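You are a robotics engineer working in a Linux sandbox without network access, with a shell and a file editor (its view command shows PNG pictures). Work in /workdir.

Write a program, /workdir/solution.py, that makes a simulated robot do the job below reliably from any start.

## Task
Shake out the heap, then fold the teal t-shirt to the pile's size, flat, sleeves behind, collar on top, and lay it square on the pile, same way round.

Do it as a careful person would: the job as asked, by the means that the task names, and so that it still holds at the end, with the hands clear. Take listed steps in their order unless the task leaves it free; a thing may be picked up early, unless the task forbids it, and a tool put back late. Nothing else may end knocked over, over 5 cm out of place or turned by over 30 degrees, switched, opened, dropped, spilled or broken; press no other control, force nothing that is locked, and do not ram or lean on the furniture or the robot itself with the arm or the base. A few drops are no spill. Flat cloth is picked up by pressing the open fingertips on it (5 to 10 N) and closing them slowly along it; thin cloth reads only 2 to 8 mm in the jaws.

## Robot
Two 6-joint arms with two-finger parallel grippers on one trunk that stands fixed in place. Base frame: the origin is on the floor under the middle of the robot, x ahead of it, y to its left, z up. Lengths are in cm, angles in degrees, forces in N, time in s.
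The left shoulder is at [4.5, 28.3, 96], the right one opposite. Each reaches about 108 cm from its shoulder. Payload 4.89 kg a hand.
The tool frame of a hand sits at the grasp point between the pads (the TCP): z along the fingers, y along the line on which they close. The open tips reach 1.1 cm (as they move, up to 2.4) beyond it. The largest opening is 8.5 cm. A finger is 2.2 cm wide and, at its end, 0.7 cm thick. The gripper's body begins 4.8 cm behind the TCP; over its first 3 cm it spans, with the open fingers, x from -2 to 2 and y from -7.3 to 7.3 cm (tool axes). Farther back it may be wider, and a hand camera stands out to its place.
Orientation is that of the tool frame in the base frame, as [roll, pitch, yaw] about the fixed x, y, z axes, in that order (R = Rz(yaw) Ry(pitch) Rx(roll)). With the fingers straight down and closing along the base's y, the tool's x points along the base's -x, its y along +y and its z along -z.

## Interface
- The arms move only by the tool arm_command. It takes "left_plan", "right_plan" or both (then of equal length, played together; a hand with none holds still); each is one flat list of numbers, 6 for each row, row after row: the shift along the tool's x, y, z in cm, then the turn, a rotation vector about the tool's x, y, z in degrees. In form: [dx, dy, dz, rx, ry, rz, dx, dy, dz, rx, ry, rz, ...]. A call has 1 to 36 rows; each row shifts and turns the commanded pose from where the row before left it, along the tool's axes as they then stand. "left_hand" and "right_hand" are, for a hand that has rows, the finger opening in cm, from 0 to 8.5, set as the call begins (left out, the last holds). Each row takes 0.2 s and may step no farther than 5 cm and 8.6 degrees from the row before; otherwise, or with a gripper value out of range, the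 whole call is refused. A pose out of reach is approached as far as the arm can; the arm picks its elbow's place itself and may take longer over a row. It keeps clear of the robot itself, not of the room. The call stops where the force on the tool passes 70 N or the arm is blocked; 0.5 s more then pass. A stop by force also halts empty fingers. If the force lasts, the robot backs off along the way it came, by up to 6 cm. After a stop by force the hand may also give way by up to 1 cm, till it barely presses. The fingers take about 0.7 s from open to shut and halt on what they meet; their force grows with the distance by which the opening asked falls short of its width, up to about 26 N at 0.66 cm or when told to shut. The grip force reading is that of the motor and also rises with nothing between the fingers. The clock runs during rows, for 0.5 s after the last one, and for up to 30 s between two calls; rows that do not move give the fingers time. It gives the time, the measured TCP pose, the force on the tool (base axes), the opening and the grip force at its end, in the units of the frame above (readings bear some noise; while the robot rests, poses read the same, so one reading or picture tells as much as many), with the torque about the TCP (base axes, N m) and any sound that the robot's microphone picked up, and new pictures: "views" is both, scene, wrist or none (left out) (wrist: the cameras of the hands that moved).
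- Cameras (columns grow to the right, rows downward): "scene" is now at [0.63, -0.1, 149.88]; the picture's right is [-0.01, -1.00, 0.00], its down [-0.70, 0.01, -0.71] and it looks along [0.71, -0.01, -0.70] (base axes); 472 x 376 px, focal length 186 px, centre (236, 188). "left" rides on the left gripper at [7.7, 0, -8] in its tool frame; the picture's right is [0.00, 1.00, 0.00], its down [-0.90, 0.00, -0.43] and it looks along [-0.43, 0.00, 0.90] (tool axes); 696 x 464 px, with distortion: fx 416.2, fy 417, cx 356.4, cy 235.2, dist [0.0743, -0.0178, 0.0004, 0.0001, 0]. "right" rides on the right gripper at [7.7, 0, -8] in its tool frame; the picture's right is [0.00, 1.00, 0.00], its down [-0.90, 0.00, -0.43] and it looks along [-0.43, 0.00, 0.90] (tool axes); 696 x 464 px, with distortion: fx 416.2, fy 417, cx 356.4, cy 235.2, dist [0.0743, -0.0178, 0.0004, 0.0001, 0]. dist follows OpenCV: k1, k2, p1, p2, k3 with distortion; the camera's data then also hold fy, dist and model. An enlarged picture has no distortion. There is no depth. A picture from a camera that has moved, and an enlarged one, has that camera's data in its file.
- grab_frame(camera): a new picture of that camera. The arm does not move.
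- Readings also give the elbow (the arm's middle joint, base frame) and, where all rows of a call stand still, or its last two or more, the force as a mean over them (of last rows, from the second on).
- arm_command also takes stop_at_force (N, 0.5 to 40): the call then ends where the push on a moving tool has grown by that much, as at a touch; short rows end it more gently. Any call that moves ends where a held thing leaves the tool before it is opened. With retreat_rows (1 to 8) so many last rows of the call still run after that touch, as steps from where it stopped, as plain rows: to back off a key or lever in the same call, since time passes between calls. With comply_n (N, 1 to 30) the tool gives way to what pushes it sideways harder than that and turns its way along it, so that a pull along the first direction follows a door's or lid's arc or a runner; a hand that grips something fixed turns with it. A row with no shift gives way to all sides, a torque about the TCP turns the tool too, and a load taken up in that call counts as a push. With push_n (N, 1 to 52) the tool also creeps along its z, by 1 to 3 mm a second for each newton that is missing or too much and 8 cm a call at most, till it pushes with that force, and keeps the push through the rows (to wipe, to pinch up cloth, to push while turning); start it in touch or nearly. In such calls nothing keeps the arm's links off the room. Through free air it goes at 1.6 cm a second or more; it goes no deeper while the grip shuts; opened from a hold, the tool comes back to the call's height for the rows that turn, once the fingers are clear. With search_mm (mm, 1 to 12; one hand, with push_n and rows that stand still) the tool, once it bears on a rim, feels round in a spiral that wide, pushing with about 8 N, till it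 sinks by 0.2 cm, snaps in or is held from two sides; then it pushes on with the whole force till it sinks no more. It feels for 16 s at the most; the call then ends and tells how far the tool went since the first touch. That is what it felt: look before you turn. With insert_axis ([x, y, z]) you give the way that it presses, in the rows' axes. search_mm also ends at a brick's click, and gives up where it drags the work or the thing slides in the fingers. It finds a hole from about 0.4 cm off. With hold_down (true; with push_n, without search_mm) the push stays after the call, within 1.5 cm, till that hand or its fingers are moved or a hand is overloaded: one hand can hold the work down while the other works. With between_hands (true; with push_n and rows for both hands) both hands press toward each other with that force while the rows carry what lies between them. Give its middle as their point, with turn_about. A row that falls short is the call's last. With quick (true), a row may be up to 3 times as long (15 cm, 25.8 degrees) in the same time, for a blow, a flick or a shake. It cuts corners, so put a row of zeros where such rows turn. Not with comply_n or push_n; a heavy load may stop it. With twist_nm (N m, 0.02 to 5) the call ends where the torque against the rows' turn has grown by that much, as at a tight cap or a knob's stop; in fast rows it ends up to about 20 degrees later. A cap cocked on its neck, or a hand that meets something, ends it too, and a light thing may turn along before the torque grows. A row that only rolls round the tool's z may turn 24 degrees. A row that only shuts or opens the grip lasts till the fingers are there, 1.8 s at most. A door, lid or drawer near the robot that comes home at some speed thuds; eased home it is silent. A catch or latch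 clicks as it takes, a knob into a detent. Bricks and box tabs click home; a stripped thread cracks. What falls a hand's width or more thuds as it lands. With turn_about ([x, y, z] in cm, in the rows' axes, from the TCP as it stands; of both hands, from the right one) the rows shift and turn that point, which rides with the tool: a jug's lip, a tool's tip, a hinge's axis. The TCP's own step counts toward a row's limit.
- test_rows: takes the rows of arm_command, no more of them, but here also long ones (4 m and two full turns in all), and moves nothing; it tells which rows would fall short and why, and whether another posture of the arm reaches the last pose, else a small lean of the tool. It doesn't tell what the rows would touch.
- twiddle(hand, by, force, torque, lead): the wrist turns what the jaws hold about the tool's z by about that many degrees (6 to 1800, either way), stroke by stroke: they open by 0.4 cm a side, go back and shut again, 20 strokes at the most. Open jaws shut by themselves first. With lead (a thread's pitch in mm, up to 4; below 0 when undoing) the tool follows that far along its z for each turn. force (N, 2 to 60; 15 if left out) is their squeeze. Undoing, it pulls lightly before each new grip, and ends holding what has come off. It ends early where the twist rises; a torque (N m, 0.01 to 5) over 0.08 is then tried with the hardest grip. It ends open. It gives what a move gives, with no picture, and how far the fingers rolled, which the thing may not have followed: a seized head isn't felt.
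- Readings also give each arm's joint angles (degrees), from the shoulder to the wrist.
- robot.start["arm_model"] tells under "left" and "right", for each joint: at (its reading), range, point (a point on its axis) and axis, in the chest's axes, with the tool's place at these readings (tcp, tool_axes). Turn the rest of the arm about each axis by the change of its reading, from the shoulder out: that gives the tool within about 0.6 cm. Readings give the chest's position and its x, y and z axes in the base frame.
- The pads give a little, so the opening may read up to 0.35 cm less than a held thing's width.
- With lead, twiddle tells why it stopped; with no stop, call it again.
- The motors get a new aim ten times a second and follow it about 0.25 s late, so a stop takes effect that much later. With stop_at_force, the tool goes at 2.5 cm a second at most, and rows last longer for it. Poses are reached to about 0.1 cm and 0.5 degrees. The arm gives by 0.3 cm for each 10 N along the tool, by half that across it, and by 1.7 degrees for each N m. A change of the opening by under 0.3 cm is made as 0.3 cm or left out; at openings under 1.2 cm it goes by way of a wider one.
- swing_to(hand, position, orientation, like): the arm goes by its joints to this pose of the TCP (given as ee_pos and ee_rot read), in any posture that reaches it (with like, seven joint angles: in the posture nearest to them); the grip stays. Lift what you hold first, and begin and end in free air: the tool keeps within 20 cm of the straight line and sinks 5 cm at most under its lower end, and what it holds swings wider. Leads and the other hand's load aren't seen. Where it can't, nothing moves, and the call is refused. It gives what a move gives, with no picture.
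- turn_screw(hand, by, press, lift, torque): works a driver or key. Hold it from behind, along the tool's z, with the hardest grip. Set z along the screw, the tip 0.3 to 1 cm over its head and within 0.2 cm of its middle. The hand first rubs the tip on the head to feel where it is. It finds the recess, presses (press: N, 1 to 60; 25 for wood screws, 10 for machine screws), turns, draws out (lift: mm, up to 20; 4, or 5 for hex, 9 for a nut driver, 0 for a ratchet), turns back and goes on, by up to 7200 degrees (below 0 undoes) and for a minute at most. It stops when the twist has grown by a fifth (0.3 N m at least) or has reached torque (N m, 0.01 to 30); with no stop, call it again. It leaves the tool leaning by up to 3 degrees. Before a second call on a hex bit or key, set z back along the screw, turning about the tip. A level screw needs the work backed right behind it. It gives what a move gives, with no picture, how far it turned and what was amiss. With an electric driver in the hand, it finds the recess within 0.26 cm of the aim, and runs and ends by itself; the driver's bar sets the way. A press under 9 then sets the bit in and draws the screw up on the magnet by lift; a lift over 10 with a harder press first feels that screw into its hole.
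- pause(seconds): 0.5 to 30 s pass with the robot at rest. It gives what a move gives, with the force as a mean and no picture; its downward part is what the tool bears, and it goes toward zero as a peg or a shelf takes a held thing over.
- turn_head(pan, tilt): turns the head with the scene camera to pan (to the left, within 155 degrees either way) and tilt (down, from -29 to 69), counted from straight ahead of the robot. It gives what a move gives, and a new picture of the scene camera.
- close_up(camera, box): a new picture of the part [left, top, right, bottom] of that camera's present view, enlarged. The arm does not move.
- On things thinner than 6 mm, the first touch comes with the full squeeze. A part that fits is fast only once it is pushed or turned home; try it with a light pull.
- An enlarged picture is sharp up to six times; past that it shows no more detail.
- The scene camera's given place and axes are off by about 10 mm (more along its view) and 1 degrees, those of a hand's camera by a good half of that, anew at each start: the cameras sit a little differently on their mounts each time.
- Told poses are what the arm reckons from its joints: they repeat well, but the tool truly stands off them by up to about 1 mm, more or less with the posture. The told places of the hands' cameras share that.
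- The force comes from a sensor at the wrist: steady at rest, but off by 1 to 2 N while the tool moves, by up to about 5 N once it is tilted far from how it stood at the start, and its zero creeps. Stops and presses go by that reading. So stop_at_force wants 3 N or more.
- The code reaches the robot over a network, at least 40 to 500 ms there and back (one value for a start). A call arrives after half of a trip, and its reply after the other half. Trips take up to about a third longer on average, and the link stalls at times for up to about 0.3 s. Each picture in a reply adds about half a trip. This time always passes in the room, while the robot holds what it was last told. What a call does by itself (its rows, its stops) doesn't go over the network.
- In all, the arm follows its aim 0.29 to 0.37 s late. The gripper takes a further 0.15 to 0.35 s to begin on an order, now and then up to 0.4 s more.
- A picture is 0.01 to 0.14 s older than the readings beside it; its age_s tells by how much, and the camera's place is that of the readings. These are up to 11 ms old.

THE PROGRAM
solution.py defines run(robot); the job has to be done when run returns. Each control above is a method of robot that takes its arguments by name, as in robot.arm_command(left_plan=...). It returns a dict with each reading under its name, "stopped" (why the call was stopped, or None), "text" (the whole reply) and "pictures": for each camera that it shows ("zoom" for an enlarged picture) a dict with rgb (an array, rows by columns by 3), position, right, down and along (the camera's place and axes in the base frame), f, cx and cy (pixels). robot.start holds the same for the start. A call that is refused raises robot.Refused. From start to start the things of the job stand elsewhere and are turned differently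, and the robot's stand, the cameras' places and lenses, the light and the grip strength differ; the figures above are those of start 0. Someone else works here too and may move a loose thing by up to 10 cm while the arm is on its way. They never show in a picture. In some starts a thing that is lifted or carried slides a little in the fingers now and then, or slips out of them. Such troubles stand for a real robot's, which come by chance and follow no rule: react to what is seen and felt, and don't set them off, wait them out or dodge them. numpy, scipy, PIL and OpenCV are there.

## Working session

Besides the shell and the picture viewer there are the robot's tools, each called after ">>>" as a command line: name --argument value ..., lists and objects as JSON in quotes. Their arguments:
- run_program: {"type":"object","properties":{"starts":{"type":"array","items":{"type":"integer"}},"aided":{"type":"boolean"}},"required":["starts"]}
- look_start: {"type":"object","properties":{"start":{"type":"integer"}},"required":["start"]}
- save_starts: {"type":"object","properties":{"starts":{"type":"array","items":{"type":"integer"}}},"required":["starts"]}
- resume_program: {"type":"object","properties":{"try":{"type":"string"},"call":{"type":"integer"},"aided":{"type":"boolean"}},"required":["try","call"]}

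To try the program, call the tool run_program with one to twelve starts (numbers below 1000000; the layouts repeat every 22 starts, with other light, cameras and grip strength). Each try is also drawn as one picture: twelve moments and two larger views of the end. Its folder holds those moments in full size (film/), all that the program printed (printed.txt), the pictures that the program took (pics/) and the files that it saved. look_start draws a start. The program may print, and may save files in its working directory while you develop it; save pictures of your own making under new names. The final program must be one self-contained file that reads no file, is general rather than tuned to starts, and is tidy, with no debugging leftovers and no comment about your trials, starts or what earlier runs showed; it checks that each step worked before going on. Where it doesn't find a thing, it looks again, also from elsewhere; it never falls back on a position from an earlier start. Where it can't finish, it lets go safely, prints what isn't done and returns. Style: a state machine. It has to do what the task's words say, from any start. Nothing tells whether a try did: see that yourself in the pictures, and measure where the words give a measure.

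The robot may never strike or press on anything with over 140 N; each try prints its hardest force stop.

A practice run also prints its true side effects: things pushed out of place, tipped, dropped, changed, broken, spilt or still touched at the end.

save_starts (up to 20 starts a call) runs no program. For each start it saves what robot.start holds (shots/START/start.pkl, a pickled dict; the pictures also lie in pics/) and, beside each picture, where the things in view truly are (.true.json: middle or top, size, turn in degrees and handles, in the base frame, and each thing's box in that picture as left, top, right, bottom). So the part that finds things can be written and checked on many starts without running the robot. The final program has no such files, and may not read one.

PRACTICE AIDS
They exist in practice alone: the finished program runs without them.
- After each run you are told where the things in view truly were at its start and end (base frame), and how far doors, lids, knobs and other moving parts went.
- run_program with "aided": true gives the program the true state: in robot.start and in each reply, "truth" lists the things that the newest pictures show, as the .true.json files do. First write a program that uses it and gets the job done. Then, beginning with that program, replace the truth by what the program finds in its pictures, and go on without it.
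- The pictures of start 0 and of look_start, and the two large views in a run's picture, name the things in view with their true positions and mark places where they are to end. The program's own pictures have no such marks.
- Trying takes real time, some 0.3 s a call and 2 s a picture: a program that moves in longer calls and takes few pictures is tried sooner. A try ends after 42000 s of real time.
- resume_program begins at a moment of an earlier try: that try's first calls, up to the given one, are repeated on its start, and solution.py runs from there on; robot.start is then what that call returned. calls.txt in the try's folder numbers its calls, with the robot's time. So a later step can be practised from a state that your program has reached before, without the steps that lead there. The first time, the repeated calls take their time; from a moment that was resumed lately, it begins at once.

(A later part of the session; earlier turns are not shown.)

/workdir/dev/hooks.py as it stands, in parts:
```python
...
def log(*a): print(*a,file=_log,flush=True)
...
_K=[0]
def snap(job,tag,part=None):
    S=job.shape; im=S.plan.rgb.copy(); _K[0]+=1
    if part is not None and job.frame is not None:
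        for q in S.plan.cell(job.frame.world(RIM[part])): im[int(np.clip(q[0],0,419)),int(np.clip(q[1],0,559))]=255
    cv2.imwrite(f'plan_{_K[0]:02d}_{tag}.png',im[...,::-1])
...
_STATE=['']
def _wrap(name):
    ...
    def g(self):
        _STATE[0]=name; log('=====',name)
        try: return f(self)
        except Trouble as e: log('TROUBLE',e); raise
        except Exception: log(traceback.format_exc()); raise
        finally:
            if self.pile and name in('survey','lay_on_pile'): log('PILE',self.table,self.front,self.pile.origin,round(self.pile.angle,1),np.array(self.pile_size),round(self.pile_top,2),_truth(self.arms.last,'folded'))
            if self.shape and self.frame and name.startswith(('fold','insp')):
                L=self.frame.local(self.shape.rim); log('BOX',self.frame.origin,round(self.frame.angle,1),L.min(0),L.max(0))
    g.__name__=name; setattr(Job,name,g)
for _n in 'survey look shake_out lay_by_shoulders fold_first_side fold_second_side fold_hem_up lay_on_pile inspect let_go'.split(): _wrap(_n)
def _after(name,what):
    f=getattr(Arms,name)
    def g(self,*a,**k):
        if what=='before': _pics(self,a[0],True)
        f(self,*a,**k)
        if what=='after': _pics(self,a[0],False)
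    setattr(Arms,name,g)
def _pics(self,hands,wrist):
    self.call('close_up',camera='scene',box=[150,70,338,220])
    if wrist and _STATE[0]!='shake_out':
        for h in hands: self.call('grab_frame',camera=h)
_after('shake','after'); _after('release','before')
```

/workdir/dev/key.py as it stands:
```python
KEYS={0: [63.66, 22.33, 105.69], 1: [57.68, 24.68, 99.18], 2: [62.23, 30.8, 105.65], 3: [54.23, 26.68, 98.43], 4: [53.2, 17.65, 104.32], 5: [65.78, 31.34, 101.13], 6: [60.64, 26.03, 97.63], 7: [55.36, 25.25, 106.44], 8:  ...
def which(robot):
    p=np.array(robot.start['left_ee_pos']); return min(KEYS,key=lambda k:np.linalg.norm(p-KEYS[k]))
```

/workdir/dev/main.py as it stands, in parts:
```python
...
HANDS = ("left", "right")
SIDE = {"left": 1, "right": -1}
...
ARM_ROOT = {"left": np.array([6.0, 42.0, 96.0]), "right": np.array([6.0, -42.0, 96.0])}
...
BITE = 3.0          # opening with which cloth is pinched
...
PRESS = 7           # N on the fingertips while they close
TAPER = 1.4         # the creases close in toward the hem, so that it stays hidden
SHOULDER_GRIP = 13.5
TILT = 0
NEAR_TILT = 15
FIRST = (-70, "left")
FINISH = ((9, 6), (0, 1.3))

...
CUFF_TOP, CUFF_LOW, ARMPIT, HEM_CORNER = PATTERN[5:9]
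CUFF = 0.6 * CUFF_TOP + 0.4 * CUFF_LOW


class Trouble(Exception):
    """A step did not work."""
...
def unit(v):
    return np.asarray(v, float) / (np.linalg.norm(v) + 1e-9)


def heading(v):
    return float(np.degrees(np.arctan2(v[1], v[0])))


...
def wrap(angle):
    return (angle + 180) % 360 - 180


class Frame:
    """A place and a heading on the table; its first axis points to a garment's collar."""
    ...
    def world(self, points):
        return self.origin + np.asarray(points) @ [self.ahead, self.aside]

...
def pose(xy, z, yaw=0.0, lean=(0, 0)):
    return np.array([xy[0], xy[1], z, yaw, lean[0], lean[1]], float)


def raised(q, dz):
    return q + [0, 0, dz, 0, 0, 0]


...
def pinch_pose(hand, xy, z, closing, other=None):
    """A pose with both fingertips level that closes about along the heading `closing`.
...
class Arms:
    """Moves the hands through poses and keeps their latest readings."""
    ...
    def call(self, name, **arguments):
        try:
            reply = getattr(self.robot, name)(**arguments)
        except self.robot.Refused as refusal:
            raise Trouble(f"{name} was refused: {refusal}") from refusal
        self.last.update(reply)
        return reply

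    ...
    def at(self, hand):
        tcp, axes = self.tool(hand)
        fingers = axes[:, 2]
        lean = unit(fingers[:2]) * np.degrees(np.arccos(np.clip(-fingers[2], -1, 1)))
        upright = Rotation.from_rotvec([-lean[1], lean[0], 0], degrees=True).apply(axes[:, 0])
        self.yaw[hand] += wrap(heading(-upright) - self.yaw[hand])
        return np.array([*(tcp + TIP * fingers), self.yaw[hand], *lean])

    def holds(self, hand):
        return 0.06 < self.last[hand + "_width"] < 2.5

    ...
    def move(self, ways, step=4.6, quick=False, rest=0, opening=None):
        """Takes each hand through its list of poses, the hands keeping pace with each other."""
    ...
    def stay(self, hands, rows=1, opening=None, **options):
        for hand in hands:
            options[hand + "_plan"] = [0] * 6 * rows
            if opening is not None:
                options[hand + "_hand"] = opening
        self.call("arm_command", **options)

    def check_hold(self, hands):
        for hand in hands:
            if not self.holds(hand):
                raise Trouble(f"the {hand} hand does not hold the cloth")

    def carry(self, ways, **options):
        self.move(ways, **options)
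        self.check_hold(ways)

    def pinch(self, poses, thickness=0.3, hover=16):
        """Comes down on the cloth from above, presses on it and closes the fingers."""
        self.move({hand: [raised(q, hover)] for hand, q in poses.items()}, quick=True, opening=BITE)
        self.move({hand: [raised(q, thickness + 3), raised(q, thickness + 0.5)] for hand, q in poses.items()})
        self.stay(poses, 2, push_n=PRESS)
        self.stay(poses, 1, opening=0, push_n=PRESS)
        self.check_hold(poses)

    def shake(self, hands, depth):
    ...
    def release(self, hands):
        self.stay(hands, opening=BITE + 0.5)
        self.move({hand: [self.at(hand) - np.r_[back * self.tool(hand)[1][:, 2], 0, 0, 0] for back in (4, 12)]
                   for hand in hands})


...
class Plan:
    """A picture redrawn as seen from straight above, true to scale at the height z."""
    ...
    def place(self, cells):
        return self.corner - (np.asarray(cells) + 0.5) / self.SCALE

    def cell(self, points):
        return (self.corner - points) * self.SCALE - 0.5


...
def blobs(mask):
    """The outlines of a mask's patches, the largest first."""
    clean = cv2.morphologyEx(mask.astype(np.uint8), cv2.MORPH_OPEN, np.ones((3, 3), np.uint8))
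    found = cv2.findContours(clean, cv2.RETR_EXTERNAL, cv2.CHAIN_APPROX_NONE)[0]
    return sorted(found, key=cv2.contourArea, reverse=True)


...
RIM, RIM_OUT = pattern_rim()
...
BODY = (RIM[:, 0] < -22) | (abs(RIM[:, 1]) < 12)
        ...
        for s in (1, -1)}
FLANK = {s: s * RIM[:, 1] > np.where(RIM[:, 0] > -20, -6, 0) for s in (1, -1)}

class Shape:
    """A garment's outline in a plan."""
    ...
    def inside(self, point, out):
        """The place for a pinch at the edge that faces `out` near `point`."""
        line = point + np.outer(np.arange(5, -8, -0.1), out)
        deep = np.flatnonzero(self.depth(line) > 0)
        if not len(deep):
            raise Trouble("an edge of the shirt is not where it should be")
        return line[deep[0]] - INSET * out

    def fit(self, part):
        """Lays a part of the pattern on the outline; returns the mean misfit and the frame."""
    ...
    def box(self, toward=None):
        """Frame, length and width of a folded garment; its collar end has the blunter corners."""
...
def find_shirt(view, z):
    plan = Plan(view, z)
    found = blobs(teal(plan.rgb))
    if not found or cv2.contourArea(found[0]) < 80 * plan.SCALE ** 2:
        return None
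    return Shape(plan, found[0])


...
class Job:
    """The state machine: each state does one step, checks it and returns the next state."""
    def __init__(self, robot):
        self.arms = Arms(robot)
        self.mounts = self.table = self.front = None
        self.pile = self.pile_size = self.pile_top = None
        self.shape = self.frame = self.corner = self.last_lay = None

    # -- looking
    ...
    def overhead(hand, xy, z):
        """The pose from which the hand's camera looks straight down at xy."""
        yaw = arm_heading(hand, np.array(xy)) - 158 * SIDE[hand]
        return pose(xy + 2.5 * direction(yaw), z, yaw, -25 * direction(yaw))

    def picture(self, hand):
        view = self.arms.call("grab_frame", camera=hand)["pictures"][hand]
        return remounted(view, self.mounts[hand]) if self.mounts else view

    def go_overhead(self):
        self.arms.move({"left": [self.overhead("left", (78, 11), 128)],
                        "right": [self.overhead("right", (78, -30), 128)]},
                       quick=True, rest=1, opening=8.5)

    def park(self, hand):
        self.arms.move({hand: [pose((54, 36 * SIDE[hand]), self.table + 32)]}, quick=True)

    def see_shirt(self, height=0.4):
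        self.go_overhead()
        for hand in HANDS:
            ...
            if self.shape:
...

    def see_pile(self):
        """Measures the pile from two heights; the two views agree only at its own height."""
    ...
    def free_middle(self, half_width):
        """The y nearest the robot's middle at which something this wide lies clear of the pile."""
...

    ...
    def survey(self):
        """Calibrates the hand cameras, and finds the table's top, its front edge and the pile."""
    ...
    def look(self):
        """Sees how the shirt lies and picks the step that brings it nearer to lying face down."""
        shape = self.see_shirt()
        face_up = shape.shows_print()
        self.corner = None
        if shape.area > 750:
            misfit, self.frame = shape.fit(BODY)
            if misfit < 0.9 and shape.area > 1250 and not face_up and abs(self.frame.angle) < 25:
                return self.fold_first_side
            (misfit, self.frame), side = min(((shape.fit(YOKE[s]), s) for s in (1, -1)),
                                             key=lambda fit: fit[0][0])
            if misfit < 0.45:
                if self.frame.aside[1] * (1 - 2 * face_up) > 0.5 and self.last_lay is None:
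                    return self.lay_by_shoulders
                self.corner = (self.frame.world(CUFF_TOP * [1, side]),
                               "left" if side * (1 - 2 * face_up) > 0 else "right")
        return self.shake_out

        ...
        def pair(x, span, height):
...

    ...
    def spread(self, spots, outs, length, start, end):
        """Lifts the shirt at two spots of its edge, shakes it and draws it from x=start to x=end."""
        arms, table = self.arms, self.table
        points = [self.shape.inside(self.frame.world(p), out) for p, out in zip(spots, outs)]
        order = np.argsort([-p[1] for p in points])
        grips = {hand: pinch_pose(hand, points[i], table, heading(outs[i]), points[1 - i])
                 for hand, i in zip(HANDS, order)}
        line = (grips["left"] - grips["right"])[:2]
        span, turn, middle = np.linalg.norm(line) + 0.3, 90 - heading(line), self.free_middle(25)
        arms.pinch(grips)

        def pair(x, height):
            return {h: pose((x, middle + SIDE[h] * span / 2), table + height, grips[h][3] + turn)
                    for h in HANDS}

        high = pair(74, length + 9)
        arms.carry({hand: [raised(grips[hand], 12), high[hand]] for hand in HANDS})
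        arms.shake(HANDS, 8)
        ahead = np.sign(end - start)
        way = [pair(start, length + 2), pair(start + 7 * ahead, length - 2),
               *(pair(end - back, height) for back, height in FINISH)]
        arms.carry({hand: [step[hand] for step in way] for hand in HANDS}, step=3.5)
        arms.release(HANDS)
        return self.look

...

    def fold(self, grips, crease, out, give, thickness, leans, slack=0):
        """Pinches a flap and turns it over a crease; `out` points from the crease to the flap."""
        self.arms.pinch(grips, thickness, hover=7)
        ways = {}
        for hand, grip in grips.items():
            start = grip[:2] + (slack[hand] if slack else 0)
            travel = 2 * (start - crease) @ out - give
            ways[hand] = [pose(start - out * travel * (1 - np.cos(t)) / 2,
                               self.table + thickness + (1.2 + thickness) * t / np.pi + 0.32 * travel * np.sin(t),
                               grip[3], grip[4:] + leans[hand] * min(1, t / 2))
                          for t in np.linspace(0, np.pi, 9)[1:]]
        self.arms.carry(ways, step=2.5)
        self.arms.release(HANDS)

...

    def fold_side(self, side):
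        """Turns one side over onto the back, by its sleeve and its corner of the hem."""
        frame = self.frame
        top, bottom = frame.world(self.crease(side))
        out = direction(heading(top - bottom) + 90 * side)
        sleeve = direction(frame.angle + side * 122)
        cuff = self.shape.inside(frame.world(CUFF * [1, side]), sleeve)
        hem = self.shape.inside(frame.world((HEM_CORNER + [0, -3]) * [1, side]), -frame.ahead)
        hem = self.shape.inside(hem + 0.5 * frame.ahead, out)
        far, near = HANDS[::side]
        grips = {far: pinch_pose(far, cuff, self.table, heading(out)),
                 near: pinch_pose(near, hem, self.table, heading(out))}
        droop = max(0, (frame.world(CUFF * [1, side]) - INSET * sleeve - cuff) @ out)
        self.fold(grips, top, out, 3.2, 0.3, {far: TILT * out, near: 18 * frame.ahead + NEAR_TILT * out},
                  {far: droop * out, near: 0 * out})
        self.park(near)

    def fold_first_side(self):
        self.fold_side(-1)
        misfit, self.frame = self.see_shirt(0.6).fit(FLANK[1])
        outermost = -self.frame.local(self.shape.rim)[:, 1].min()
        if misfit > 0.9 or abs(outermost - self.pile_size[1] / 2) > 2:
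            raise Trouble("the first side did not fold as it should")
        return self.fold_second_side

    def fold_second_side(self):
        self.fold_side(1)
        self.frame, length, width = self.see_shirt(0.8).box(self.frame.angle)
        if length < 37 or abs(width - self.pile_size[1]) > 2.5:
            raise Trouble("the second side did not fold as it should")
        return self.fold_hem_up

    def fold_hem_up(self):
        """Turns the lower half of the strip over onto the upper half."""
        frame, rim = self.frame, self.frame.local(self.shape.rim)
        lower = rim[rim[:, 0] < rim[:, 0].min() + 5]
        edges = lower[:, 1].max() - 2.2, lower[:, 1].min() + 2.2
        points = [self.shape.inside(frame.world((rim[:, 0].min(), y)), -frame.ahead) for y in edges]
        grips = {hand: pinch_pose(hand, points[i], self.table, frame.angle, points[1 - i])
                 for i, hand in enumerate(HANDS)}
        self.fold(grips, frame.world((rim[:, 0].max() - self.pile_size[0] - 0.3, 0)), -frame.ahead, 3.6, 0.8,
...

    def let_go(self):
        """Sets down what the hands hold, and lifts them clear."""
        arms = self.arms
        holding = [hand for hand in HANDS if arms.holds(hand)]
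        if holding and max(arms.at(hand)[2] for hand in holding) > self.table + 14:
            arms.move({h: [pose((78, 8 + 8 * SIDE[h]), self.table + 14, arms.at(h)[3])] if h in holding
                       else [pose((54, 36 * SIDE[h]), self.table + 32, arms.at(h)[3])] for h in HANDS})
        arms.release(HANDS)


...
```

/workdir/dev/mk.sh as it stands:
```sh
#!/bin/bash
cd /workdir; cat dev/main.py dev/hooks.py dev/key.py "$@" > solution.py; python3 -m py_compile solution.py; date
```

```bash
cd /workdir; cp dev/main.py dev/main_014.py; python3 - <<'E'
s=open('dev/main.py').read()
def rep(a,b):
    global s
    assert s.count(a)==1,(s.count(a),a)
    s=s.replace(a,b)
rep('''TAPER = 1.4         # the creases close in toward the hem, so that it stays hidden
SHOULDER_GRIP = 13.5
TILT = 0
NEAR_TILT = 15
FIRST = (-70, "left")
FINISH = ((9, 6), (0, 1.3))''','''SHOULDER_GRIP = 14.5
TILT = 30
FAR_TILT = 0.6
FIRST = (-70, "right")
FINISH = ((4.7, 11), (8, 1.5), (0, 1.3))
SLIDE = False''')
rep("CUFF = 0.6 * CUFF_TOP + 0.4 * CUFF_LOW\n","")
rep("FLANK = {s: s * RIM[:, 1] > np.where(RIM[:, 0] > -20, -6, 0) for s in (1, -1)}","FLANK = BODY & (RIM[:, 1] < np.where(RIM[:, 0] > -20, 6, 0))")
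rep('''        self.stay(poses, 2, push_n=PRESS)
        self.stay(poses, 1, opening=0, push_n=PRESS)
        self.check_hold(poses)
''','''        empty = list(poses)
        for again in range(3):
            if again:
                self.stay(empty, opening=BITE + 0.5 * again)
                self.move({hand: [raised(poses[hand], thickness + dz) for dz in (2, 0.5)] for hand in empty})
            self.stay(empty, 2, push_n=PRESS + again)
            self.stay(empty, 1, opening=0, push_n=PRESS + again)
            empty = [hand for hand in poses if not self.holds(hand)]
            if not empty:
                break
        self.check_hold(poses)
''')
rep('''            if misfit < 0.9 and shape.area > 1250 and not face_up and abs(self.frame.angle) < 25:
                return self.fold_first_side''','''            if misfit < 0.6 and shape.area > 1250 and abs(self.frame.angle) < 25:
                return self.fold_left_side''')
rep('''                if self.frame.aside[1] * (1 - 2 * face_up) > 0.5 and self.last_lay is None:''','''                if self.frame.aside[1] > 0.5:''')
rep('''"left" if side * (1 - 2 * face_up) > 0 else "right")''','''"left" if side > 0 else "right")''')
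rep("span, turn, middle = np.linalg.norm(line) + 0.3, 90 - heading(line), self.free_middle(25)","span, turn, middle = np.linalg.norm(line) + 0.3, 90 - heading(line), max(12, self.free_middle(23))")
a=s.index('    def fold(self, grips'); b=s.index('    def let_go(self):')
s=s[:a]+'''    def fold_side(self, side):
        """Lifts a side by its crease till the sleeve hangs free, and lays it down over the sleeve."""
        arms, frame = self.arms, self.frame
        half, out = self.pile_size[1] / 2 + 0.4, side * frame.aside
        grips = {hand: pinch_pose(hand, frame.world((x, side * half)), self.table, heading(out))
                 for hand, x in zip(HANDS, (-7.5, HEM_CORNER[0] + 2.7))}
        arms.pinch(grips, hover=8)
        tilts = {"left": FAR_TILT * TILT, "right": TILT}

        def through(*steps):
            return {hand: [pose(grip[:2] - inward * out, self.table + height + 0.025 * share * tilts[hand], grip[3],
                                grip[4:] - share * tilts[hand] * out) for inward, height, share in steps]
                    for hand, grip in grips.items()}

        arms.carry(through((1.9, 7.2, 0), (6.4, 13, 0), (14.3, 17, 0)), step=3, rest=2)
        arms.carry(through((13.9, 14, 0.2), (6.2, 4.6, 1), (2.8, 2.2, 1), (0.2, 1.0, 1)), step=2)
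        arms.release(HANDS)
        self.park("right")

    def fold_left_side(self):
        self.fold_side(1)
        misfit, self.frame = self.see_shirt(0.6).fit(FLANK)
        outermost = self.frame.local(self.shape.rim)[:, 1].max()
        if misfit > 0.9 or abs(outermost - self.pile_size[1] / 2) > 2:
            raise Trouble("the first side did not fold as it should")
        return self.fold_right_side

    def fold_right_side(self):
        self.fold_side(-1)
        self.frame, length, width = self.see_shirt(0.8).box(self.frame.angle)
        if length < 37 or abs(width - self.pile_size[1]) > 2.5:
            raise Trouble("the second side did not fold as it should")
        return self.fold_in_half

    def pair_at(self, frame, spots, z, grips, turn, tilt=0):
        """The poses that bring two pinches to these spots of a frame."""
        return {hand: pose(frame.world(spot), z, grips[hand][3] + turn,
                           Frame((0, 0), turn).world(grips[hand][4:]) + tilt * frame.ahead)
                for hand, spot in zip(HANDS, spots)}

    def carry_through(self, pairs, **options):
        self.arms.carry({hand: [pair[hand] for pair in pairs] for hand in HANDS}, **options)

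    def fold_in_half(self):
        """Lifts the strip across its middle and lays it down with the collar's half on top."""
        arms, frame = self.arms, self.frame
        self.see_pile()
        length = self.pile_size[0] + 0.9
        line = frame.local(self.shape.rim)[:, 0].max() - length - 0.4
        points = [self.shape.inside(frame.world((line, 9 * side)), side * frame.aside) for side in (1, -1)]
        grips = {hand: pinch_pose(hand, points[i], self.table, frame.angle, points[1 - i])
                 for i, hand in enumerate(HANDS)}
        half = np.linalg.norm(points[0] - points[1]) / 2 + 0.1
        arms.pinch(grips, 0.6, hover=8)
        hang = length + 0.4 - BITE / 2
        target, level = self.pile, self.pile_top
        if SLIDE:
            target, level = Frame((max(78, self.pile.origin[0] - 3), self.pile.origin[1] + 26), self.pile.angle / 2), self.table
        far = target.world((length / 2, half)) - ARM_ROOT["left"][:2]
        target = Frame(target.origin - unit(far) * max(0, np.linalg.norm(far) - 108.5), target.angle)
        start = Frame(np.mean(points, axis=0), frame.angle)

        def over(place, x, z, tilt=0):
            return self.pair_at(place, [(x, half), (x, -half)], z, grips, wrap(place.angle - frame.angle), tilt)

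        end = length / 2 - hang
        self.carry_through([over(start, 2, self.table + 9), over(start, 7, self.table + 17),
                            over(start, 9, level + hang + 3), over(target, length / 2, level + hang + 3, 10)],
                           step=3, rest=3)
        self.carry_through([over(target, end + ahead, level + height, tilt) for ahead, height, tilt in
                            ((hang, hang + 0.3, 10), (hang - 3.5, hang - 1.8, 10), (4, 5.5, 25), (0, 2, 25))], step=2)
        arms.release(HANDS)
        self.frame = target
        return self.slide_on_pile if SLIDE else self.inspect

    def slide_on_pile(self):
        arms = self.arms
        frame, length, width = self.see_shirt(1.2).box(self.frame.angle)
        self.frame = frame
        points = [self.shape.inside(frame.world((x, -width / 2)), -frame.aside) for x in (2.7 - length / 2, length / 2 - 5.5)]
        grips = {hand: pinch_pose(hand, points[i], self.table, frame.angle + 90, points[1 - i])
                 for i, hand in enumerate(HANDS)}
        spots = frame.local(points)
        arms.pinch(grips, 1.4, hover=10)
        target = self.pile
        while np.linalg.norm(target.world(spots[0]) - ARM_ROOT["left"][:2]) > 107.5:
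            target = Frame(target.origin + 0.3 * target.aside, target.angle)
        turn = wrap(target.angle - frame.angle)
        self.carry_through([self.pair_at(frame, spots + [0, 1], self.pile_top + 3, grips, 0),
                            self.pair_at(target, spots + [0, 6], self.pile_top + 3, grips, turn),
                            self.pair_at(target, spots, self.pile_top + 1.6, grips, turn)], step=2)
        arms.release(HANDS)
        return self.inspect

    def inspect(self):
        self.park("left")
        self.arms.move({"right": [self.overhead("right", self.pile.origin, self.table + 42)]},
                       quick=True, rest=1, opening=8.5)
        self.shape = find_shirt(self.picture("right"), self.pile_top + 0.8)
        self.frame, *size = self.shape.box(self.pile.angle)
        self.nudges += 1
        if np.linalg.norm(self.frame.origin - self.pile.origin) > 1.3 and self.nudges < 3:
            return self.nudge
        return None

    def nudge(self):
        """Draws the packet to its place on the pile."""
        arms, frame = self.arms, self.frame
        out = unit(self.pile.origin - frame.origin)
        local = frame.local(frame.origin + out)
        spot = local / max(local[0] / 6, -local[0] / 8.8, abs(local[1]) / 6.8)
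        grip = pinch_pose("right", frame.world(spot), self.pile_top, heading(out))
        arms.pinch({"right": grip}, 1.4, hover=10)
        end = pose(self.pile.world(spot), self.pile_top + 1.4, grip[3] + wrap(self.pile.angle - frame.angle), grip[4:])
        arms.carry({"right": [raised(grip, 1.4), end]}, step=1.5)
        arms.release(["right"])
        return self.inspect

'''+s[b:]
rep("self.shape = self.frame = self.corner = self.last_lay = None","self.shape = self.frame = self.corner = self.last_lay = None\n        self.nudges = 0")
open('dev/main.py','w').write(s)
h=open('dev/hooks.py').read()
h=h.replace("fold_first_side fold_second_side fold_hem_up lay_on_pile inspect","fold_left_side fold_right_side fold_in_half slide_on_pile nudge inspect")
h=h.replace("name in('survey','lay_on_pile')","name in('survey','fold_in_half')")
h=h.replace("""                L=self.frame.local""","""                if name.startswith('insp'): snap(self,'inspect'); log('OFF',self.pile.local(self.frame.origin),round(wrap(self.frame.angle-self.pile.angle),1))
                L=self.frame.local""")
h=h.replace("""def _pics(self,hands,wrist):
    self.call('close_up',camera='scene',box=[150,70,338,220])
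    if wrist and _STATE[0]!='shake_out':
        for h in hands: self.call('grab_frame',camera=h)
_after('shake','after'); _after('release','before')""","""PICS=True
def _pics(self,hands,wrist):
    if not PICS or not _STATE[0].startswith(('fold','slide','nudge')): return
    o=self.call('close_up',camera='scene',box=[150,105,350,245]); _K[0]+=1
    cv2.imwrite(f'view_{_K[0]:02d}_{_STATE[0]}.jpg',o['pictures']['zoom']['rgb'][...,::-1])
_after('carry','after')""")
open('dev/hooks.py','w').write(h)
E
cat > dev/dry3.py <<'E'
def fake(job,poly,frame):
    plan=Plan(job.v,73); m=np.zeros(plan.rgb.shape[:2],np.uint8)
    cv2.fillPoly(m,[np.int32(plan.cell(frame.world(poly))[:,::-1])],1); job.shape=Shape(plan,blobs(m)[0]); job.frame=frame; return job.shape
def run(robot):
    global TILT,SLIDE,PICS
    PICS=False
    job=Job(robot); job.survey(); job.v=dict(job.picture('right'),position=np.array([78,0,141.]))
    job.table+=11.5; job.pile_top+=11.5
    Arms.check_hold=lambda s,h:None
    Arms.holds=lambda s,h:True
    Arms.stay=lambda s,*a,**k:None
    TILT={15:45,14:30,20:45,7:20}[which(robot)]
    F=Frame((104.5,12),0)
    strip=np.array([(0,9.2),(-43,9.2),(-43,-9.2),(0,-9.2)]); packet=np.array([(11.3,9.2),(-11.3,9.2),(-11.3,-9.2),(11.3,-9.2)])
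    Job.see_shirt=lambda s,*a:(s.go_overhead(),fake(s,packet,s.frame))[1]
    Job.see_pile=lambda s:None
    def S():
        global SLIDE
        SLIDE=True; job.fold_in_half()()
    for name,poly,fr,fn in (('s1',RIM,F,lambda:job.fold_side(1)),('s2',RIM,F,lambda:job.fold_side(-1)),('H',strip,F,job.fold_in_half),('S',strip,F,S)):
        log('#####',name)
        try:
            job.go_overhead(); fake(job,poly,fr); fn()
            if name in 'HS': job.park('left')
        except Trouble as e:
            log('TROUBLE',e,[l for l in job.arms.last['text'].split('\n') if 'reach' in l])
            for h in sorted(HANDS,key=lambda h:job.arms.at(h)[0]):
                try: job.park(h)
                except Trouble: pass
E
dev/mk.sh dev/dry3.py
```

```text
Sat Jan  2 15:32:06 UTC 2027
```

>>> run_program --starts '[15,14,20,7]' --aided true

```text
start 15: the program ran to its end; ended at 111 s after 47 calls; force stops 0; side effects: none; picture: runs/015_start15/film.png
truly, at the start (base frame, cm): small teal t-shirt middle [73.5, 2.5, 76.2], its own corners (two of the hem, then the upper outer ends) [[67.4, 2.1, 73.1], [70.9, 1.5, 73.2], [76.9, -6.7, 73.1], [68.4, 10.0, 73.1]], the middle of its top edge [83.2, 0.7, 73.2], 21% lying open; folded small t-shirt middle [83.3, -41.3, 76.1], turned -79.0 degrees; folded small t-shirt middle [83.3, -40.4, 74.0], turned -82.0 degrees
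truly, at the end (base frame, cm): small teal t-shirt middle [73.5, 2.5, 76.2], its own corners (two of the hem, then the upper outer ends) [[67.4, 2.1, 73.1], [70.9, 1.5, 73.2], [76.9, -6.7, 73.1], [68.4, 10.0, 73.1]], the middle of its top edge [83.2, 0.7, 73.2], 21% lying open

start 14: the program ran to its end; ended at 107 s after 45 calls; force stops 0; side effects: none; picture: runs/015_start14/film.png
truly, at the start (base frame, cm): small teal t-shirt middle [73.5, 2.5, 76.2], its own corners (two of the hem, then the upper outer ends) [[67.4, 2.1, 73.1], [70.9, 1.5, 73.2], [76.9, -6.7, 73.1], [68.4, 10.0, 73.1]], the middle of its top edge [83.2, 0.7, 73.2], 21% lying open; folded small t-shirt middle [90.1, -35.6, 76.1], turned -99.0 degrees; folded small t-shirt middle [90.0, -35.8, 74.0], turned -101.0 degrees; narrow chimney middle [70.0, -70.5, 76.5], turned -90.0 degrees
truly, at the end (base frame, cm): small teal t-shirt middle [73.5, 2.5, 76.2], its own corners (two of the hem, then the upper outer ends) [[67.4, 2.1, 73.1], [70.9, 1.5, 73.2], [76.9, -6.7, 73.1], [68.4, 10.0, 73.1]], the middle of its top edge [83.2, 0.7, 73.2], 21% lying open

start 20: the program ran to its end; ended at 96 s after 45 calls; force stops 0; side effects: none; picture: runs/015_start20/film.png
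truly, at the start (base frame, cm): small teal t-shirt middle [73.5, 2.5, 76.2], its own corners (two of the hem, then the upper outer ends) [[67.4, 2.1, 73.1], [70.9, 1.5, 73.2], [76.9, -6.7, 73.1], [68.4, 10.0, 73.1]], the middle of its top edge [83.2, 0.7, 73.2], 21% lying open
truly, at the end (base frame, cm): small teal t-shirt middle [73.5, 2.5, 76.2], its own corners (two of the hem, then the upper outer ends) [[67.4, 2.1, 73.1], [70.9, 1.5, 73.2], [76.9, -6.7, 73.1], [68.4, 10.0, 73.1]], the middle of its top edge [83.2, 0.7, 73.2], 21% lying open

start 7: the program ran to its end; ended at 121 s after 48 calls; force stops 0; side effects: none; picture: runs/015_start7/film.png
truly, at the start (base frame, cm): small teal t-shirt middle [73.5, 2.5, 76.2], its own corners (two of the hem, then the upper outer ends) [[67.3, 2.1, 73.1], [70.9, 1.6, 73.2], [76.9, -6.7, 73.1], [68.4, 10.0, 73.1]], the middle of its top edge [83.2, 0.8, 73.2], 21% lying open; folded small t-shirt middle [80.0, -27.6, 76.1], turned -112.0 degrees; folded small t-shirt middle [79.9, -26.8, 74.0], turned -114.0 degrees
truly, at the end (base frame, cm): small teal t-shirt middle [73.5, 2.5, 76.2], its own corners (two of the hem, then the upper outer ends) [[67.3, 2.1, 73.1], [70.9, 1.6, 73.2], [76.9, -6.7, 73.1], [68.4, 10.0, 73.1]], the middle of its top edge [83.2, 0.8, 73.2], 21% lying open; folded small t-shirt middle [80.0, -27.6, 76.1], turned -112.0 degrees; folded small t-shirt middle [79.9, -26.8, 74.0], turned -114.0 degrees; pan ring middle [87.5, -67.0, 74.2], turned -70.0 degrees
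```

```bash
cd /workdir; for r in 15 14 20 7; do echo "--- $r"; sed -n '/#####/,$p' runs/015_start$r/log.txt | sed 's/ w[0-9.]* f\[[^]]*\]//g; s/real=[0-9]* //' | grep -v "^PILE\|^BOX\|^=====" | cut -c1-330 | { if [ $r = 15 ]; then cat; else grep -B1 "TROUBLE\|TEXT\|#####" | grep -v '^--'; fi; }; done
```

```text
--- 15
##### s1
[15] t=17.4 l:[  75.6   10.6  128.  -171.7   24.8    3.6] r:[ 75.7 -29.  128.  157.   22.8  -9.9] 
[16] t=20.4 l:[96.9 21.4 92.7 -0.1  9.9 -0.4] r:[63.5 21.5 92.7  0.3 -0.3  0.1] 
[17] t=21.9 l:[97.  21.5 85.5  0.3  7.8  0.1] r:[63.8 21.5 85.6 -0.1  0.2 -0. ] 
[18] t=25.0 l:[ 96.9   7.1 101.6  -0.1  24.5  -3.7] r:[ 63.6   7.2 101.6  -0.1   0.2   0.1] 
[19] t=27.5 l:[ 97.   14.1  91.3  -0.    8.2 -23.8] r:[ 63.7  13.8  92.    0.3   8.6 -32.3] 
   TEXT ['right hand out of reach, approached as far as the arm can: row 8 (row 8: the arm would meet the other arm; short by 0.5 cm and 1.0 degrees)']
TROUBLE a hand fell short of its aim ['right hand out of reach, approached as far as the arm can: row 8 (row 8: the arm would meet the other arm; short by 0.5 cm and 1.0 degrees)']
[20] t=30.2 r:[ 53.9 -35.9 116.7  -0.2   0.3  -0.2] 
[21] t=32.5 l:[ 54.   36.1 116.6   0.2   0.1  -0.2] 
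##### s2
[22] t=35.5 l:[  75.4   10.5  127.9 -171.7   24.4    3.6] r:[ 75.8 -29.1 127.9 157.   22.8  -9.3] 
[23] t=38.5 l:[97.1  2.7 92.7  0.3 24.1 -0.4] r:[63.7  2.4 92.5 -0.1 -0.2 -0.4] 
[24] t=39.9 l:[97.   2.5 85.5 -0.1 22.  -0. ] r:[63.7  2.5 85.5 -0.1  0.   0.1] 
[25] t=43.0 l:[ 97.1  16.9 101.7  -0.1  22.   -0. ] r:[ 63.6  16.8 101.7  -0.1   0.    0.1] 
[26] t=46.8 l:[97.   2.7 86.3 -0.1 35.5 23.1] r:[63.8  2.7 86.9 -0.  -0.1 44.8] 
[27] t=48.9 l:[92.5 -0.1 92.2 -0.1 35.5 23.1] r:[63.8 -1.8 91.4 -0.   0.  44.7] 
   TEXT ['right hand out of reach, approached as far as the arm can: row 2 (row 2: the arm would meet the other arm; short by 1.6 cm and 0.0 degrees)']
TROUBLE a hand fell short of its aim ['right hand out of reach, approached as far as the arm can: row 2 (row 2: the arm would meet the other arm; short by 1.6 cm and 0.0 degrees)']
[28] t=50.0 r:[63.8 -2.  91.6 -0.   0.  44.7] 
   TEXT ['right hand out of reach, approached as far as the arm can: row 1 (row 1: the arm would meet the other arm; short by 8.3 cm and 9.0 degrees)']
[29] t=52.6 l:[ 54.   35.9 116.8  -0.1   0.    0.2] 
##### H
[30] t=56.4 l:[  75.6   10.7  128.1 -171.3   24.9    3.7] r:[ 75.7 -29.  128.1 157.   23.1  -9.8] 
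[31] t=59.7 l:[ 81.   19.3  92.7 -89.9  -0.3  -9.9] r:[81.2  4.8 92.6 90.4  0.1 10. ] 
[32] t=61.9 l:[ 81.1  19.3  85.8 -90.    0.3 -10. ] r:[80.9  5.  85.9 89.8 -0.3 10.1] 
[33] t=70.6 l:[ 88.9 -20.3 113.2 -80.5  40.9 -25.9] r:[ 91.2 -34.7 113.3  99.1  10.8  10.9] 
[34] t=73.1 l:[ 88.7 -28.2 113.2 -78.9  59.4 -39.3] r:[ 91.6 -42.5 113.1 101.3  11.8  11.1] 
[35] t=77.8 l:[ 67.1 -32.5  90.3 -78.9  26.5  -4.8] r:[ 70.  -46.9  90.2 101.3  22.8  14.7] 
[36] t=79.3 l:[ 61.8 -31.5 100.9 -78.9  26.4  -4.8] r:[ 65.5 -49.9 100.9 101.2  22.8  14.7] 
[37] t=82.0 l:[ 53.9  36.1 116.6   0.1   0.1  -0.1] 
##### S
[38] t=84.9 l:[  75.5   10.6  128.  -171.5   24.6    3.6] r:[ 75.7 -29.  128.1 157.   22.9  -9.5] 
[39] t=87.4 l:[ 81.1  19.3  92.7 -89.9  -0.1  -9.9] r:[81.1  4.8 92.5 89.9  0.   9.7] 
[40] t=88.6 l:[ 81.2  19.3  85.8 -90.1   0.2 -10. ] r:[81.1  4.9 85.8 90.   0.  10.2] 
[41] t=94.0 l:[ 90.9  -7.  109.6 -84.2  27.5 -15.9] r:[ 92.4 -21.4 109.7  95.8  10.9  10.9] 
[42] t=98.7 l:[ 69.1  -8.9  86.7 -84.6  26.1  -7.5] r:[ 70.5 -23.6  86.7  95.8  23.9  12.5] 
[43] t=100.2 l:[ 63.8  -7.5  97.3 -84.6  26.   -7.5] r:[ 65.6 -26.1  97.3  95.8  23.8  12.5] 
[44] t=102.5 l:[  75.4   10.6  128.  -171.4   24.8    4. ] r:[ 75.6 -29.1 128.1 156.7  23.2  -9.9] 
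[45] t=105.4 l:[ 73.3 -13.3 104.8 -47.5  14.4   1.7] r:[ 84.2 -23.6 102.3 292.5  -1.   -8.7] 
   TEXT ['left hand out of reach, approached as far as the arm can: row 10 (row 10: the arm would meet the other arm; short by 3.3 cm and 12.0 degrees)']
TROUBLE a hand fell short of its aim
TROUBLE a hand fell short of its aim ['left hand out of reach, approached as far as the arm can: row 10 (row 10: the arm would meet the other arm; short by 3.3 cm and 12.0 degrees)']
[46] t=108.7 l:[ 54.   36.1 116.8  -0.1   0.1   0.2] 
[47] t=110.7 r:[ 54.  -35.9 116.8   0.   -0.3  -0.1] 
--- 14
##### s1
[19] t=30.1 l:[ 97.   17.6  87.9   0.3   7.9 -18. ] r:[ 63.7  16.5  89.    0.1   5.4 -25.7] 
   TEXT ['right hand out of reach, approached as far as the arm can: row 11 (row 11: the arm would meet the other arm; short by 1.3 cm and 2.0 degrees)']
TROUBLE a hand fell short of its aim ['right hand out of reach, approached as far as the arm can: row 11 (row 11: the arm would meet the other arm; short by 1.3 cm and 2.0 degrees)']
[21] t=35.5 l:[ 53.9  36.2 116.3   0.2   0.2  -0.2] 
##### s2
[28] t=54.1 r:[ 53.9 -35.9 116.5  -0.2   0.2  -0. ] 
##### H
[36] t=80.0 l:[ 53.8  35.9 116.6   0.1   0.   -0.1] 
##### S
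[43] t=101.1 l:[  75.5   10.7  128.  -171.7   24.5    3.7] r:[ 75.7 -29.  128.  156.7  22.7  -9.9] 
TROUBLE the right hand cannot pinch at [ 92. -17.]
TROUBLE the right hand cannot pinch at [ 92. -17.] []
--- 20
##### s1
[19] t=24.3 l:[ 97.   14.1  91.2  -0.1   8.  -23.9] r:[ 63.7  13.8  91.9  -0.1   8.6 -32.3] 
   TEXT ['right hand out of reach, approached as far as the arm can: row 8 (row 8: the arm would meet the other arm; short by 0.5 cm and 1.0 degrees)']
TROUBLE a hand fell short of its aim ['right hand out of reach, approached as far as the arm can: row 8 (row 8: the arm would meet the other arm; short by 0.5 cm and 1.0 degrees)']
[21] t=29.3 l:[ 53.9  36.2 116.6  -0.1  -0.   -0.1] 
##### s2
[27] t=43.6 l:[92.6 -0.2 92.1 -0.1 34.7 23.4] r:[63.8 -2.5 92.   0.2 -0.1 45.2] 
   TEXT ['right hand out of reach, approached as far as the arm can: row 2 (row 2: the arm would meet the other arm; short by 0.4 cm and 0.0 degrees)']
TROUBLE a hand fell short of its aim ['right hand out of reach, approached as far as the arm can: row 2 (row 2: the arm would meet the other arm; short by 0.4 cm and 0.0 degrees)']
[28] t=44.6 r:[63.7 -2.6 92.2  0.2 -0.1 45.1] 
   TEXT ['right hand out of reach, approached as far as the arm can: row 1 (row 1: the arm would meet the other arm; short by 8.3 cm and 9.0 degrees)']
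[29] t=47.2 l:[ 54.   36.  116.7  -0.    0.1  -0. ] 
##### H
[36] t=71.9 l:[ 54.1  36.1 116.6  -0.1   0.1  -0. ] 
##### S
[43] t=90.6 l:[  75.4   10.6  128.  -171.4   24.8    3.9] r:[ 75.6 -28.9 128.1 156.9  22.9  -9.8] 
TROUBLE the right hand cannot pinch at [95. -7.]
TROUBLE the right hand cannot pinch at [95. -7.] []
--- 7
##### s1
[19] t=33.9 l:[ 97.   21.3  85.6  -0.2   8.1 -11.9] r:[ 63.7  20.2  86.4   0.2   3.3 -17.3] 
   TEXT ['right hand out of reach, approached as far as the arm can: row 14 (row 14: the arm would meet the other arm; short by 1.1 cm and 2.0 degrees)']
[20] t=35.2 l:[ 96.5  22.1  89.5  -0.1   8.  -11.9] r:[ 63.5  20.6  87.8   0.1   4.2 -16.6] 
   TEXT ['right hand out of reach, approached as far as the arm can: row 1 (row 1: the arm would meet the other arm; short by 2.5 cm and 2.0 degrees)']
TROUBLE a hand fell short of its aim ['right hand out of reach, approached as far as the arm can: row 1 (row 1: the arm would meet the other arm; short by 2.5 cm and 2.0 degrees)']
[22] t=40.8 l:[ 54.   36.  116.3   0.2   0.3  -0.3] 
##### s2
[29] t=60.2 r:[ 53.8 -35.9 116.3  -0.2   0.1   0.3] 
##### H
[36] t=85.0 l:[ 54.   36.  116.5  -0.2  -0.1  -0.1] 
##### S
```

```bash
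cd /workdir; python3 - <<'E'
s=open('dev/main.py').read()
def rep(a,b):
    global s
    assert s.count(a)==1,(s.count(a),a)
    s=s.replace(a,b)
rep("FAR_TILT = 0.6\n","")
rep('''tilts = {"left": FAR_TILT * TILT, "right": TILT}''','''tilts = dict.fromkeys(HANDS, min(TILT, 12)) if side > 0 else {"left": 0, "right": TILT}''')
rep('''        grips = {hand: pinch_pose(hand, points[i], self.table, frame.angle + 90, points[1 - i])
                 for i, hand in enumerate(HANDS)}
        spots''','''        grips = {"left": pose(points[0], self.table, frame.angle, 28 * frame.ahead),
                 "right": pinch_pose("right", points[1], self.table, frame.angle + 90)}
        spots''')
rep('''        self.carry_through([self.pair_at(frame, spots + [0, 1], self.pile_top + 3, grips, 0),''','''        grips["left"][4:] = 18 * frame.ahead - 15 * frame.aside
        self.carry_through([self.pair_at(frame, spots + [0, 1], self.pile_top + 3, grips, 0),''')
open('dev/main.py','w').write(s)
E
sed -i 's/TILT={15:45,14:30,20:45,7:20}/TILT={15:35,14:35,20:20,7:20}/' dev/dry3.py; dev/mk.sh dev/dry3.py
```

```text
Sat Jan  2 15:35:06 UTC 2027
```

>>> run_program --starts '[15,14,20,7]' --aided true

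```text
start 15: the program ran to its end; ended at 118 s after 48 calls; force stops 0; side effects: none; picture: runs/016_start15/film.png
truly, at the start (base frame, cm): small teal t-shirt middle [73.5, 2.5, 76.2], its own corners (two of the hem, then the upper outer ends) [[67.4, 2.1, 73.1], [70.9, 1.5, 73.2], [76.9, -6.7, 73.1], [68.4, 10.0, 73.1]], the middle of its top edge [83.2, 0.7, 73.2], 21% lying open; folded small t-shirt middle [83.3, -41.3, 76.1], turned -79.0 degrees; folded small t-shirt middle [83.3, -40.4, 74.0], turned -82.0 degrees
truly, at the end (base frame, cm): small teal t-shirt middle [73.5, 2.5, 76.2], its own corners (two of the hem, then the upper outer ends) [[67.4, 2.1, 73.1], [70.9, 1.5, 73.2], [76.9, -6.7, 73.1], [68.4, 10.0, 73.1]], the middle of its top edge [83.2, 0.7, 73.2], 21% lying open; folded small t-shirt middle [83.3, -41.3, 76.1], turned -79.0 degrees; folded small t-shirt middle [83.3, -40.4, 74.0], turned -82.0 degrees; pan ring middle [87.5, -67.0, 74.2], turned -70.0 degrees

start 14: the program ran to its end; ended at 114 s after 48 calls; force stops 0; side effects: none; picture: runs/016_start14/film.png
truly, at the start (base frame, cm): small teal t-shirt middle [73.5, 2.5, 76.2], its own corners (two of the hem, then the upper outer ends) [[67.4, 2.1, 73.1], [70.9, 1.5, 73.2], [76.9, -6.7, 73.1], [68.4, 10.0, 73.1]], the middle of its top edge [83.2, 0.7, 73.2], 21% lying open; folded small t-shirt middle [90.1, -35.6, 76.1], turned -99.0 degrees; folded small t-shirt middle [90.0, -35.8, 74.0], turned -101.0 degrees; narrow chimney middle [70.0, -70.5, 76.5], turned -90.0 degrees
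truly, at the end (base frame, cm): small teal t-shirt middle [73.5, 2.5, 76.2], its own corners (two of the hem, then the upper outer ends) [[67.4, 2.1, 73.1], [70.9, 1.5, 73.2], [76.9, -6.7, 73.1], [68.4, 10.0, 73.1]], the middle of its top edge [83.2, 0.7, 73.2], 21% lying open; folded small t-shirt middle [90.1, -35.6, 76.1], turned -99.0 degrees; folded small t-shirt middle [90.0, -35.8, 74.0], turned -101.0 degrees; pan ring middle [87.5, -67.0, 74.2], turned -70.0 degrees

start 20: the program ran to its end; ended at 99 s after 45 calls; force stops 0; side effects: none; picture: runs/016_start20/film.png
truly, at the start (base frame, cm): small teal t-shirt middle [73.5, 2.5, 76.2], its own corners (two of the hem, then the upper outer ends) [[67.4, 2.1, 73.1], [70.9, 1.5, 73.2], [76.9, -6.7, 73.1], [68.4, 10.0, 73.1]], the middle of its top edge [83.2, 0.7, 73.2], 21% lying open
truly, at the end (base frame, cm): small teal t-shirt middle [73.5, 2.5, 76.2], its own corners (two of the hem, then the upper outer ends) [[67.4, 2.1, 73.1], [70.9, 1.5, 73.2], [76.9, -6.7, 73.1], [68.4, 10.0, 73.1]], the middle of its top edge [83.2, 0.7, 73.2], 21% lying open

start 7: the program ran to its end; ended at 119 s after 47 calls; force stops 0; side effects: none; picture: runs/016_start7/film.png
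truly, at the start (base frame, cm): small teal t-shirt middle [73.5, 2.5, 76.2], its own corners (two of the hem, then the upper outer ends) [[67.3, 2.1, 73.1], [70.9, 1.6, 73.2], [76.9, -6.7, 73.1], [68.4, 10.0, 73.1]], the middle of its top edge [83.2, 0.8, 73.2], 21% lying open; folded small t-shirt middle [80.0, -27.6, 76.1], turned -112.0 degrees; folded small t-shirt middle [79.9, -26.8, 74.0], turned -114.0 degrees
truly, at the end (base frame, cm): small teal t-shirt middle [73.5, 2.5, 76.2], its own corners (two of the hem, then the upper outer ends) [[67.3, 2.1, 73.1], [70.9, 1.6, 73.2], [76.9, -6.7, 73.1], [68.4, 10.0, 73.1]], the middle of its top edge [83.2, 0.8, 73.2], 21% lying open; folded small t-shirt middle [80.0, -27.6, 76.1], turned -112.0 degrees; folded small t-shirt middle [79.9, -26.8, 74.0], turned -114.0 degrees; pan ring middle [87.5, -67.0, 74.2], turned -70.0 degrees
```

```bash
cd /workdir; for r in 15 14 20 7; do echo "--- $r"; sed -n '/#####/,$p' runs/016_start$r/log.txt | sed 's/ w[0-9.]* f\[[^]]*\]//g; s/real=[0-9]* //' | grep -v "^PILE\|^BOX\|^=====" | cut -c1-250 | grep -B1 "TROUBLE\|TEXT" | grep -v '^--';  tail -4 runs/016_start$r/log.txt | cut -c1-170; done
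```

```text
--- 15
[45] t=107.7 real=1 l:[ 72.4 -23.4  86.8   5.2  27.9   2.7] w3.01 f[-0.5, 0.4, 0.3] r:[ 86.7 -22.   86.7   5.5   0.4   0. ] w3.01 f[-0.3, 0.1, 0.6] 
[46] t=112.2 real=2 l:[ 74.2 -40.8  90.1  11.3  37.7 -27.7] w3.01 f[-0.6, 1.3, -1.0] r:[ 88.2 -38.   90.1  11.2  -0.1  -0. ] w3.01 f[0.4, -0.1, -0.4] 
[47] t=114.6 real=1 l:[ 67.2 -35.7  98.2  11.3  37.7 -27.7] w3.01 f[-0.5, 1.2, -0.7] r:[ 88.4 -38.  102.   11.2  -0.1  -0. ] w3.01 f[0.3, 0.0, 0.4] 
[48] t=117.5 real=2 l:[ 53.7  35.9 116.7   0.2   0.5  -0.2] w3.01 f[0.2, -0.6, -0.3] 
--- 14
[45] t=105.3 real=1 l:[ 77.9 -16.1  86.4  -4.4  27.7  -2.1] w3.0 f[0.6, 0.7, 0.1] r:[ 92.5 -17.2  86.5  -3.9   0.3  -0.3] w3.04 f[0.1, 0.4, 0.4] 
[46] t=109.4 real=2 l:[ 81.4 -34.4  90.   -8.2  32.1 -30.1] w3.0 f[0.3, -0.1, 1.3] r:[ 95.8 -36.6  90.   -8.2   2.    0.1] w3.04 f[-0.2, -0.4, 0.3] 
[47] t=111.2 real=1 l:[ 75.4 -28.7  98.6  -8.2  32.2 -30.1] w3.0 f[0.3, -0.2, 1.0] r:[ 95.4 -36.5 101.9  -8.2   8.7  -0.6] w3.04 f[0.8, -0.2, -0.7] 
[48] t=114.0 real=2 l:[ 53.9  36.  116.4  -0.1   0.1  -0.5] w3.0 f[0.3, 0.0, 0.0] 
--- 20
[43] t=93.8 l:[ 79.4  -4.8 102.8 -32.7  26.9   5.6] r:[ 90.6 -11.8 102.1  44.9  14.2  -0.3] 
   TEXT ['left hand out of reach, approached as far as the arm can: row 7 (row 7: the arm would meet the other arm; short by 4.7 cm and 22.0 degrees)', 'right hand out of reach, approached as far as the arm can: row 7 (row 7: the arm would meet the o
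TROUBLE a hand fell short of its aim
TROUBLE a hand fell short of its aim ['left hand out of reach, approached as far as the arm can: row 7 (row 7: the arm would meet the other arm; short by 4.7 cm and 22.0 degrees)', 'right hand out of reach, approached as far as the arm can: row 7 (ro
TROUBLE a hand fell short of its aim
TROUBLE a hand fell short of its aim ['left hand out of reach, approached as far as the arm can: row 7 (row 7: the arm would meet the other arm; short by 4.7 cm and 22.0 
[44] t=96.0 real=1 l:[ 53.9  35.9 116.7   0.    0.   -0.3] w3.0 f[-0.5, -0.6, 0.4] 
[45] t=98.9 real=1 r:[ 54.1 -36.  116.6   0.1   0.   -0.3] w3.0 f[0.0, 0.3, -0.2] 
--- 7
[44] t=109.0 real=1 l:[ 68.3  -6.6  86.4 -10.5  27.7  -5.1] w3.0 f[0.4, 1.0, 1.1] r:[ 82.5  -9.4  86.3 -10.6   0.3  -0.2] w2.96 f[0.3, -0.2, 0.4] 
[45] t=114.0 real=3 l:[ 69.5 -30.9  90.  -20.7  11.4 -20.3] w3.0 f[0.5, 1.7, -1.0] r:[ 83.1 -36.1  90.  -20.5  -0.1  -0.1] w2.96 f[0.0, 0.2, 0.5] 
[46] t=115.7 real=1 l:[ 67.2 -26.6 101.  -20.6  11.4 -20.4] w3.0 f[0.5, 1.9, -1.3] r:[ 83.1 -36.2 101.9 -20.5  -0.1  -0.1] w2.96 f[-0.2, -0.7, -0.1] 
[47] t=118.6 real=1 l:[ 54.   35.9 116.5  -0.3   0.2  -0.3] w3.0 f[-0.1, -0.1, -0.2] 
```

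```bash
cd /workdir; python3 - <<'E'
s=open('dev/main.py').read()
def rep(a,b):
    global s
    assert s.count(a)==1,(s.count(a),a)
    s=s.replace(a,b)
rep('''        self.move({hand: [raised(q, hover)] for hand, q in poses.items()}, quick=True, opening=BITE)''',
'''        apart = 8 * (len(poses) - 1)
        self.move({hand: [q + [-apart / 2, apart * SIDE[hand], hover + 8, 0, 0, 0], raised(q, hover)]
                   for hand, q in poses.items()}, quick=True, opening=BITE)''')
open('dev/main.py','w').write(s)
E
cat > dev/v3.py <<'E'
def run(robot):
    global TILT,SLIDE
    i=which(robot)
    SLIDE=bool(i%2); TILT=(0,20,35)[i//2%3]
    log('VARIANT',SLIDE,TILT)
    job=Job(robot); state=job.survey
    nxt=dict(fold_left_side=job.fold_right_side,fold_right_side=job.fold_in_half)
    while state and (job.arms.last['t']<175 or not state.__name__.startswith(('shake','lay_by')) and job.arms.last['t']<330):
        try: state=state()
        except Trouble as e:
            if 'did not fold' in str(e):
                state=nxt[state.__name__]; continue
            if state.__name__.startswith(('fold','slide','nudge','insp')): break
            try: job.let_go()
            except Trouble: return
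            state=job.look
E
dev/mk.sh dev/v3.py
```

```text
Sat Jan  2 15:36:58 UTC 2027
```

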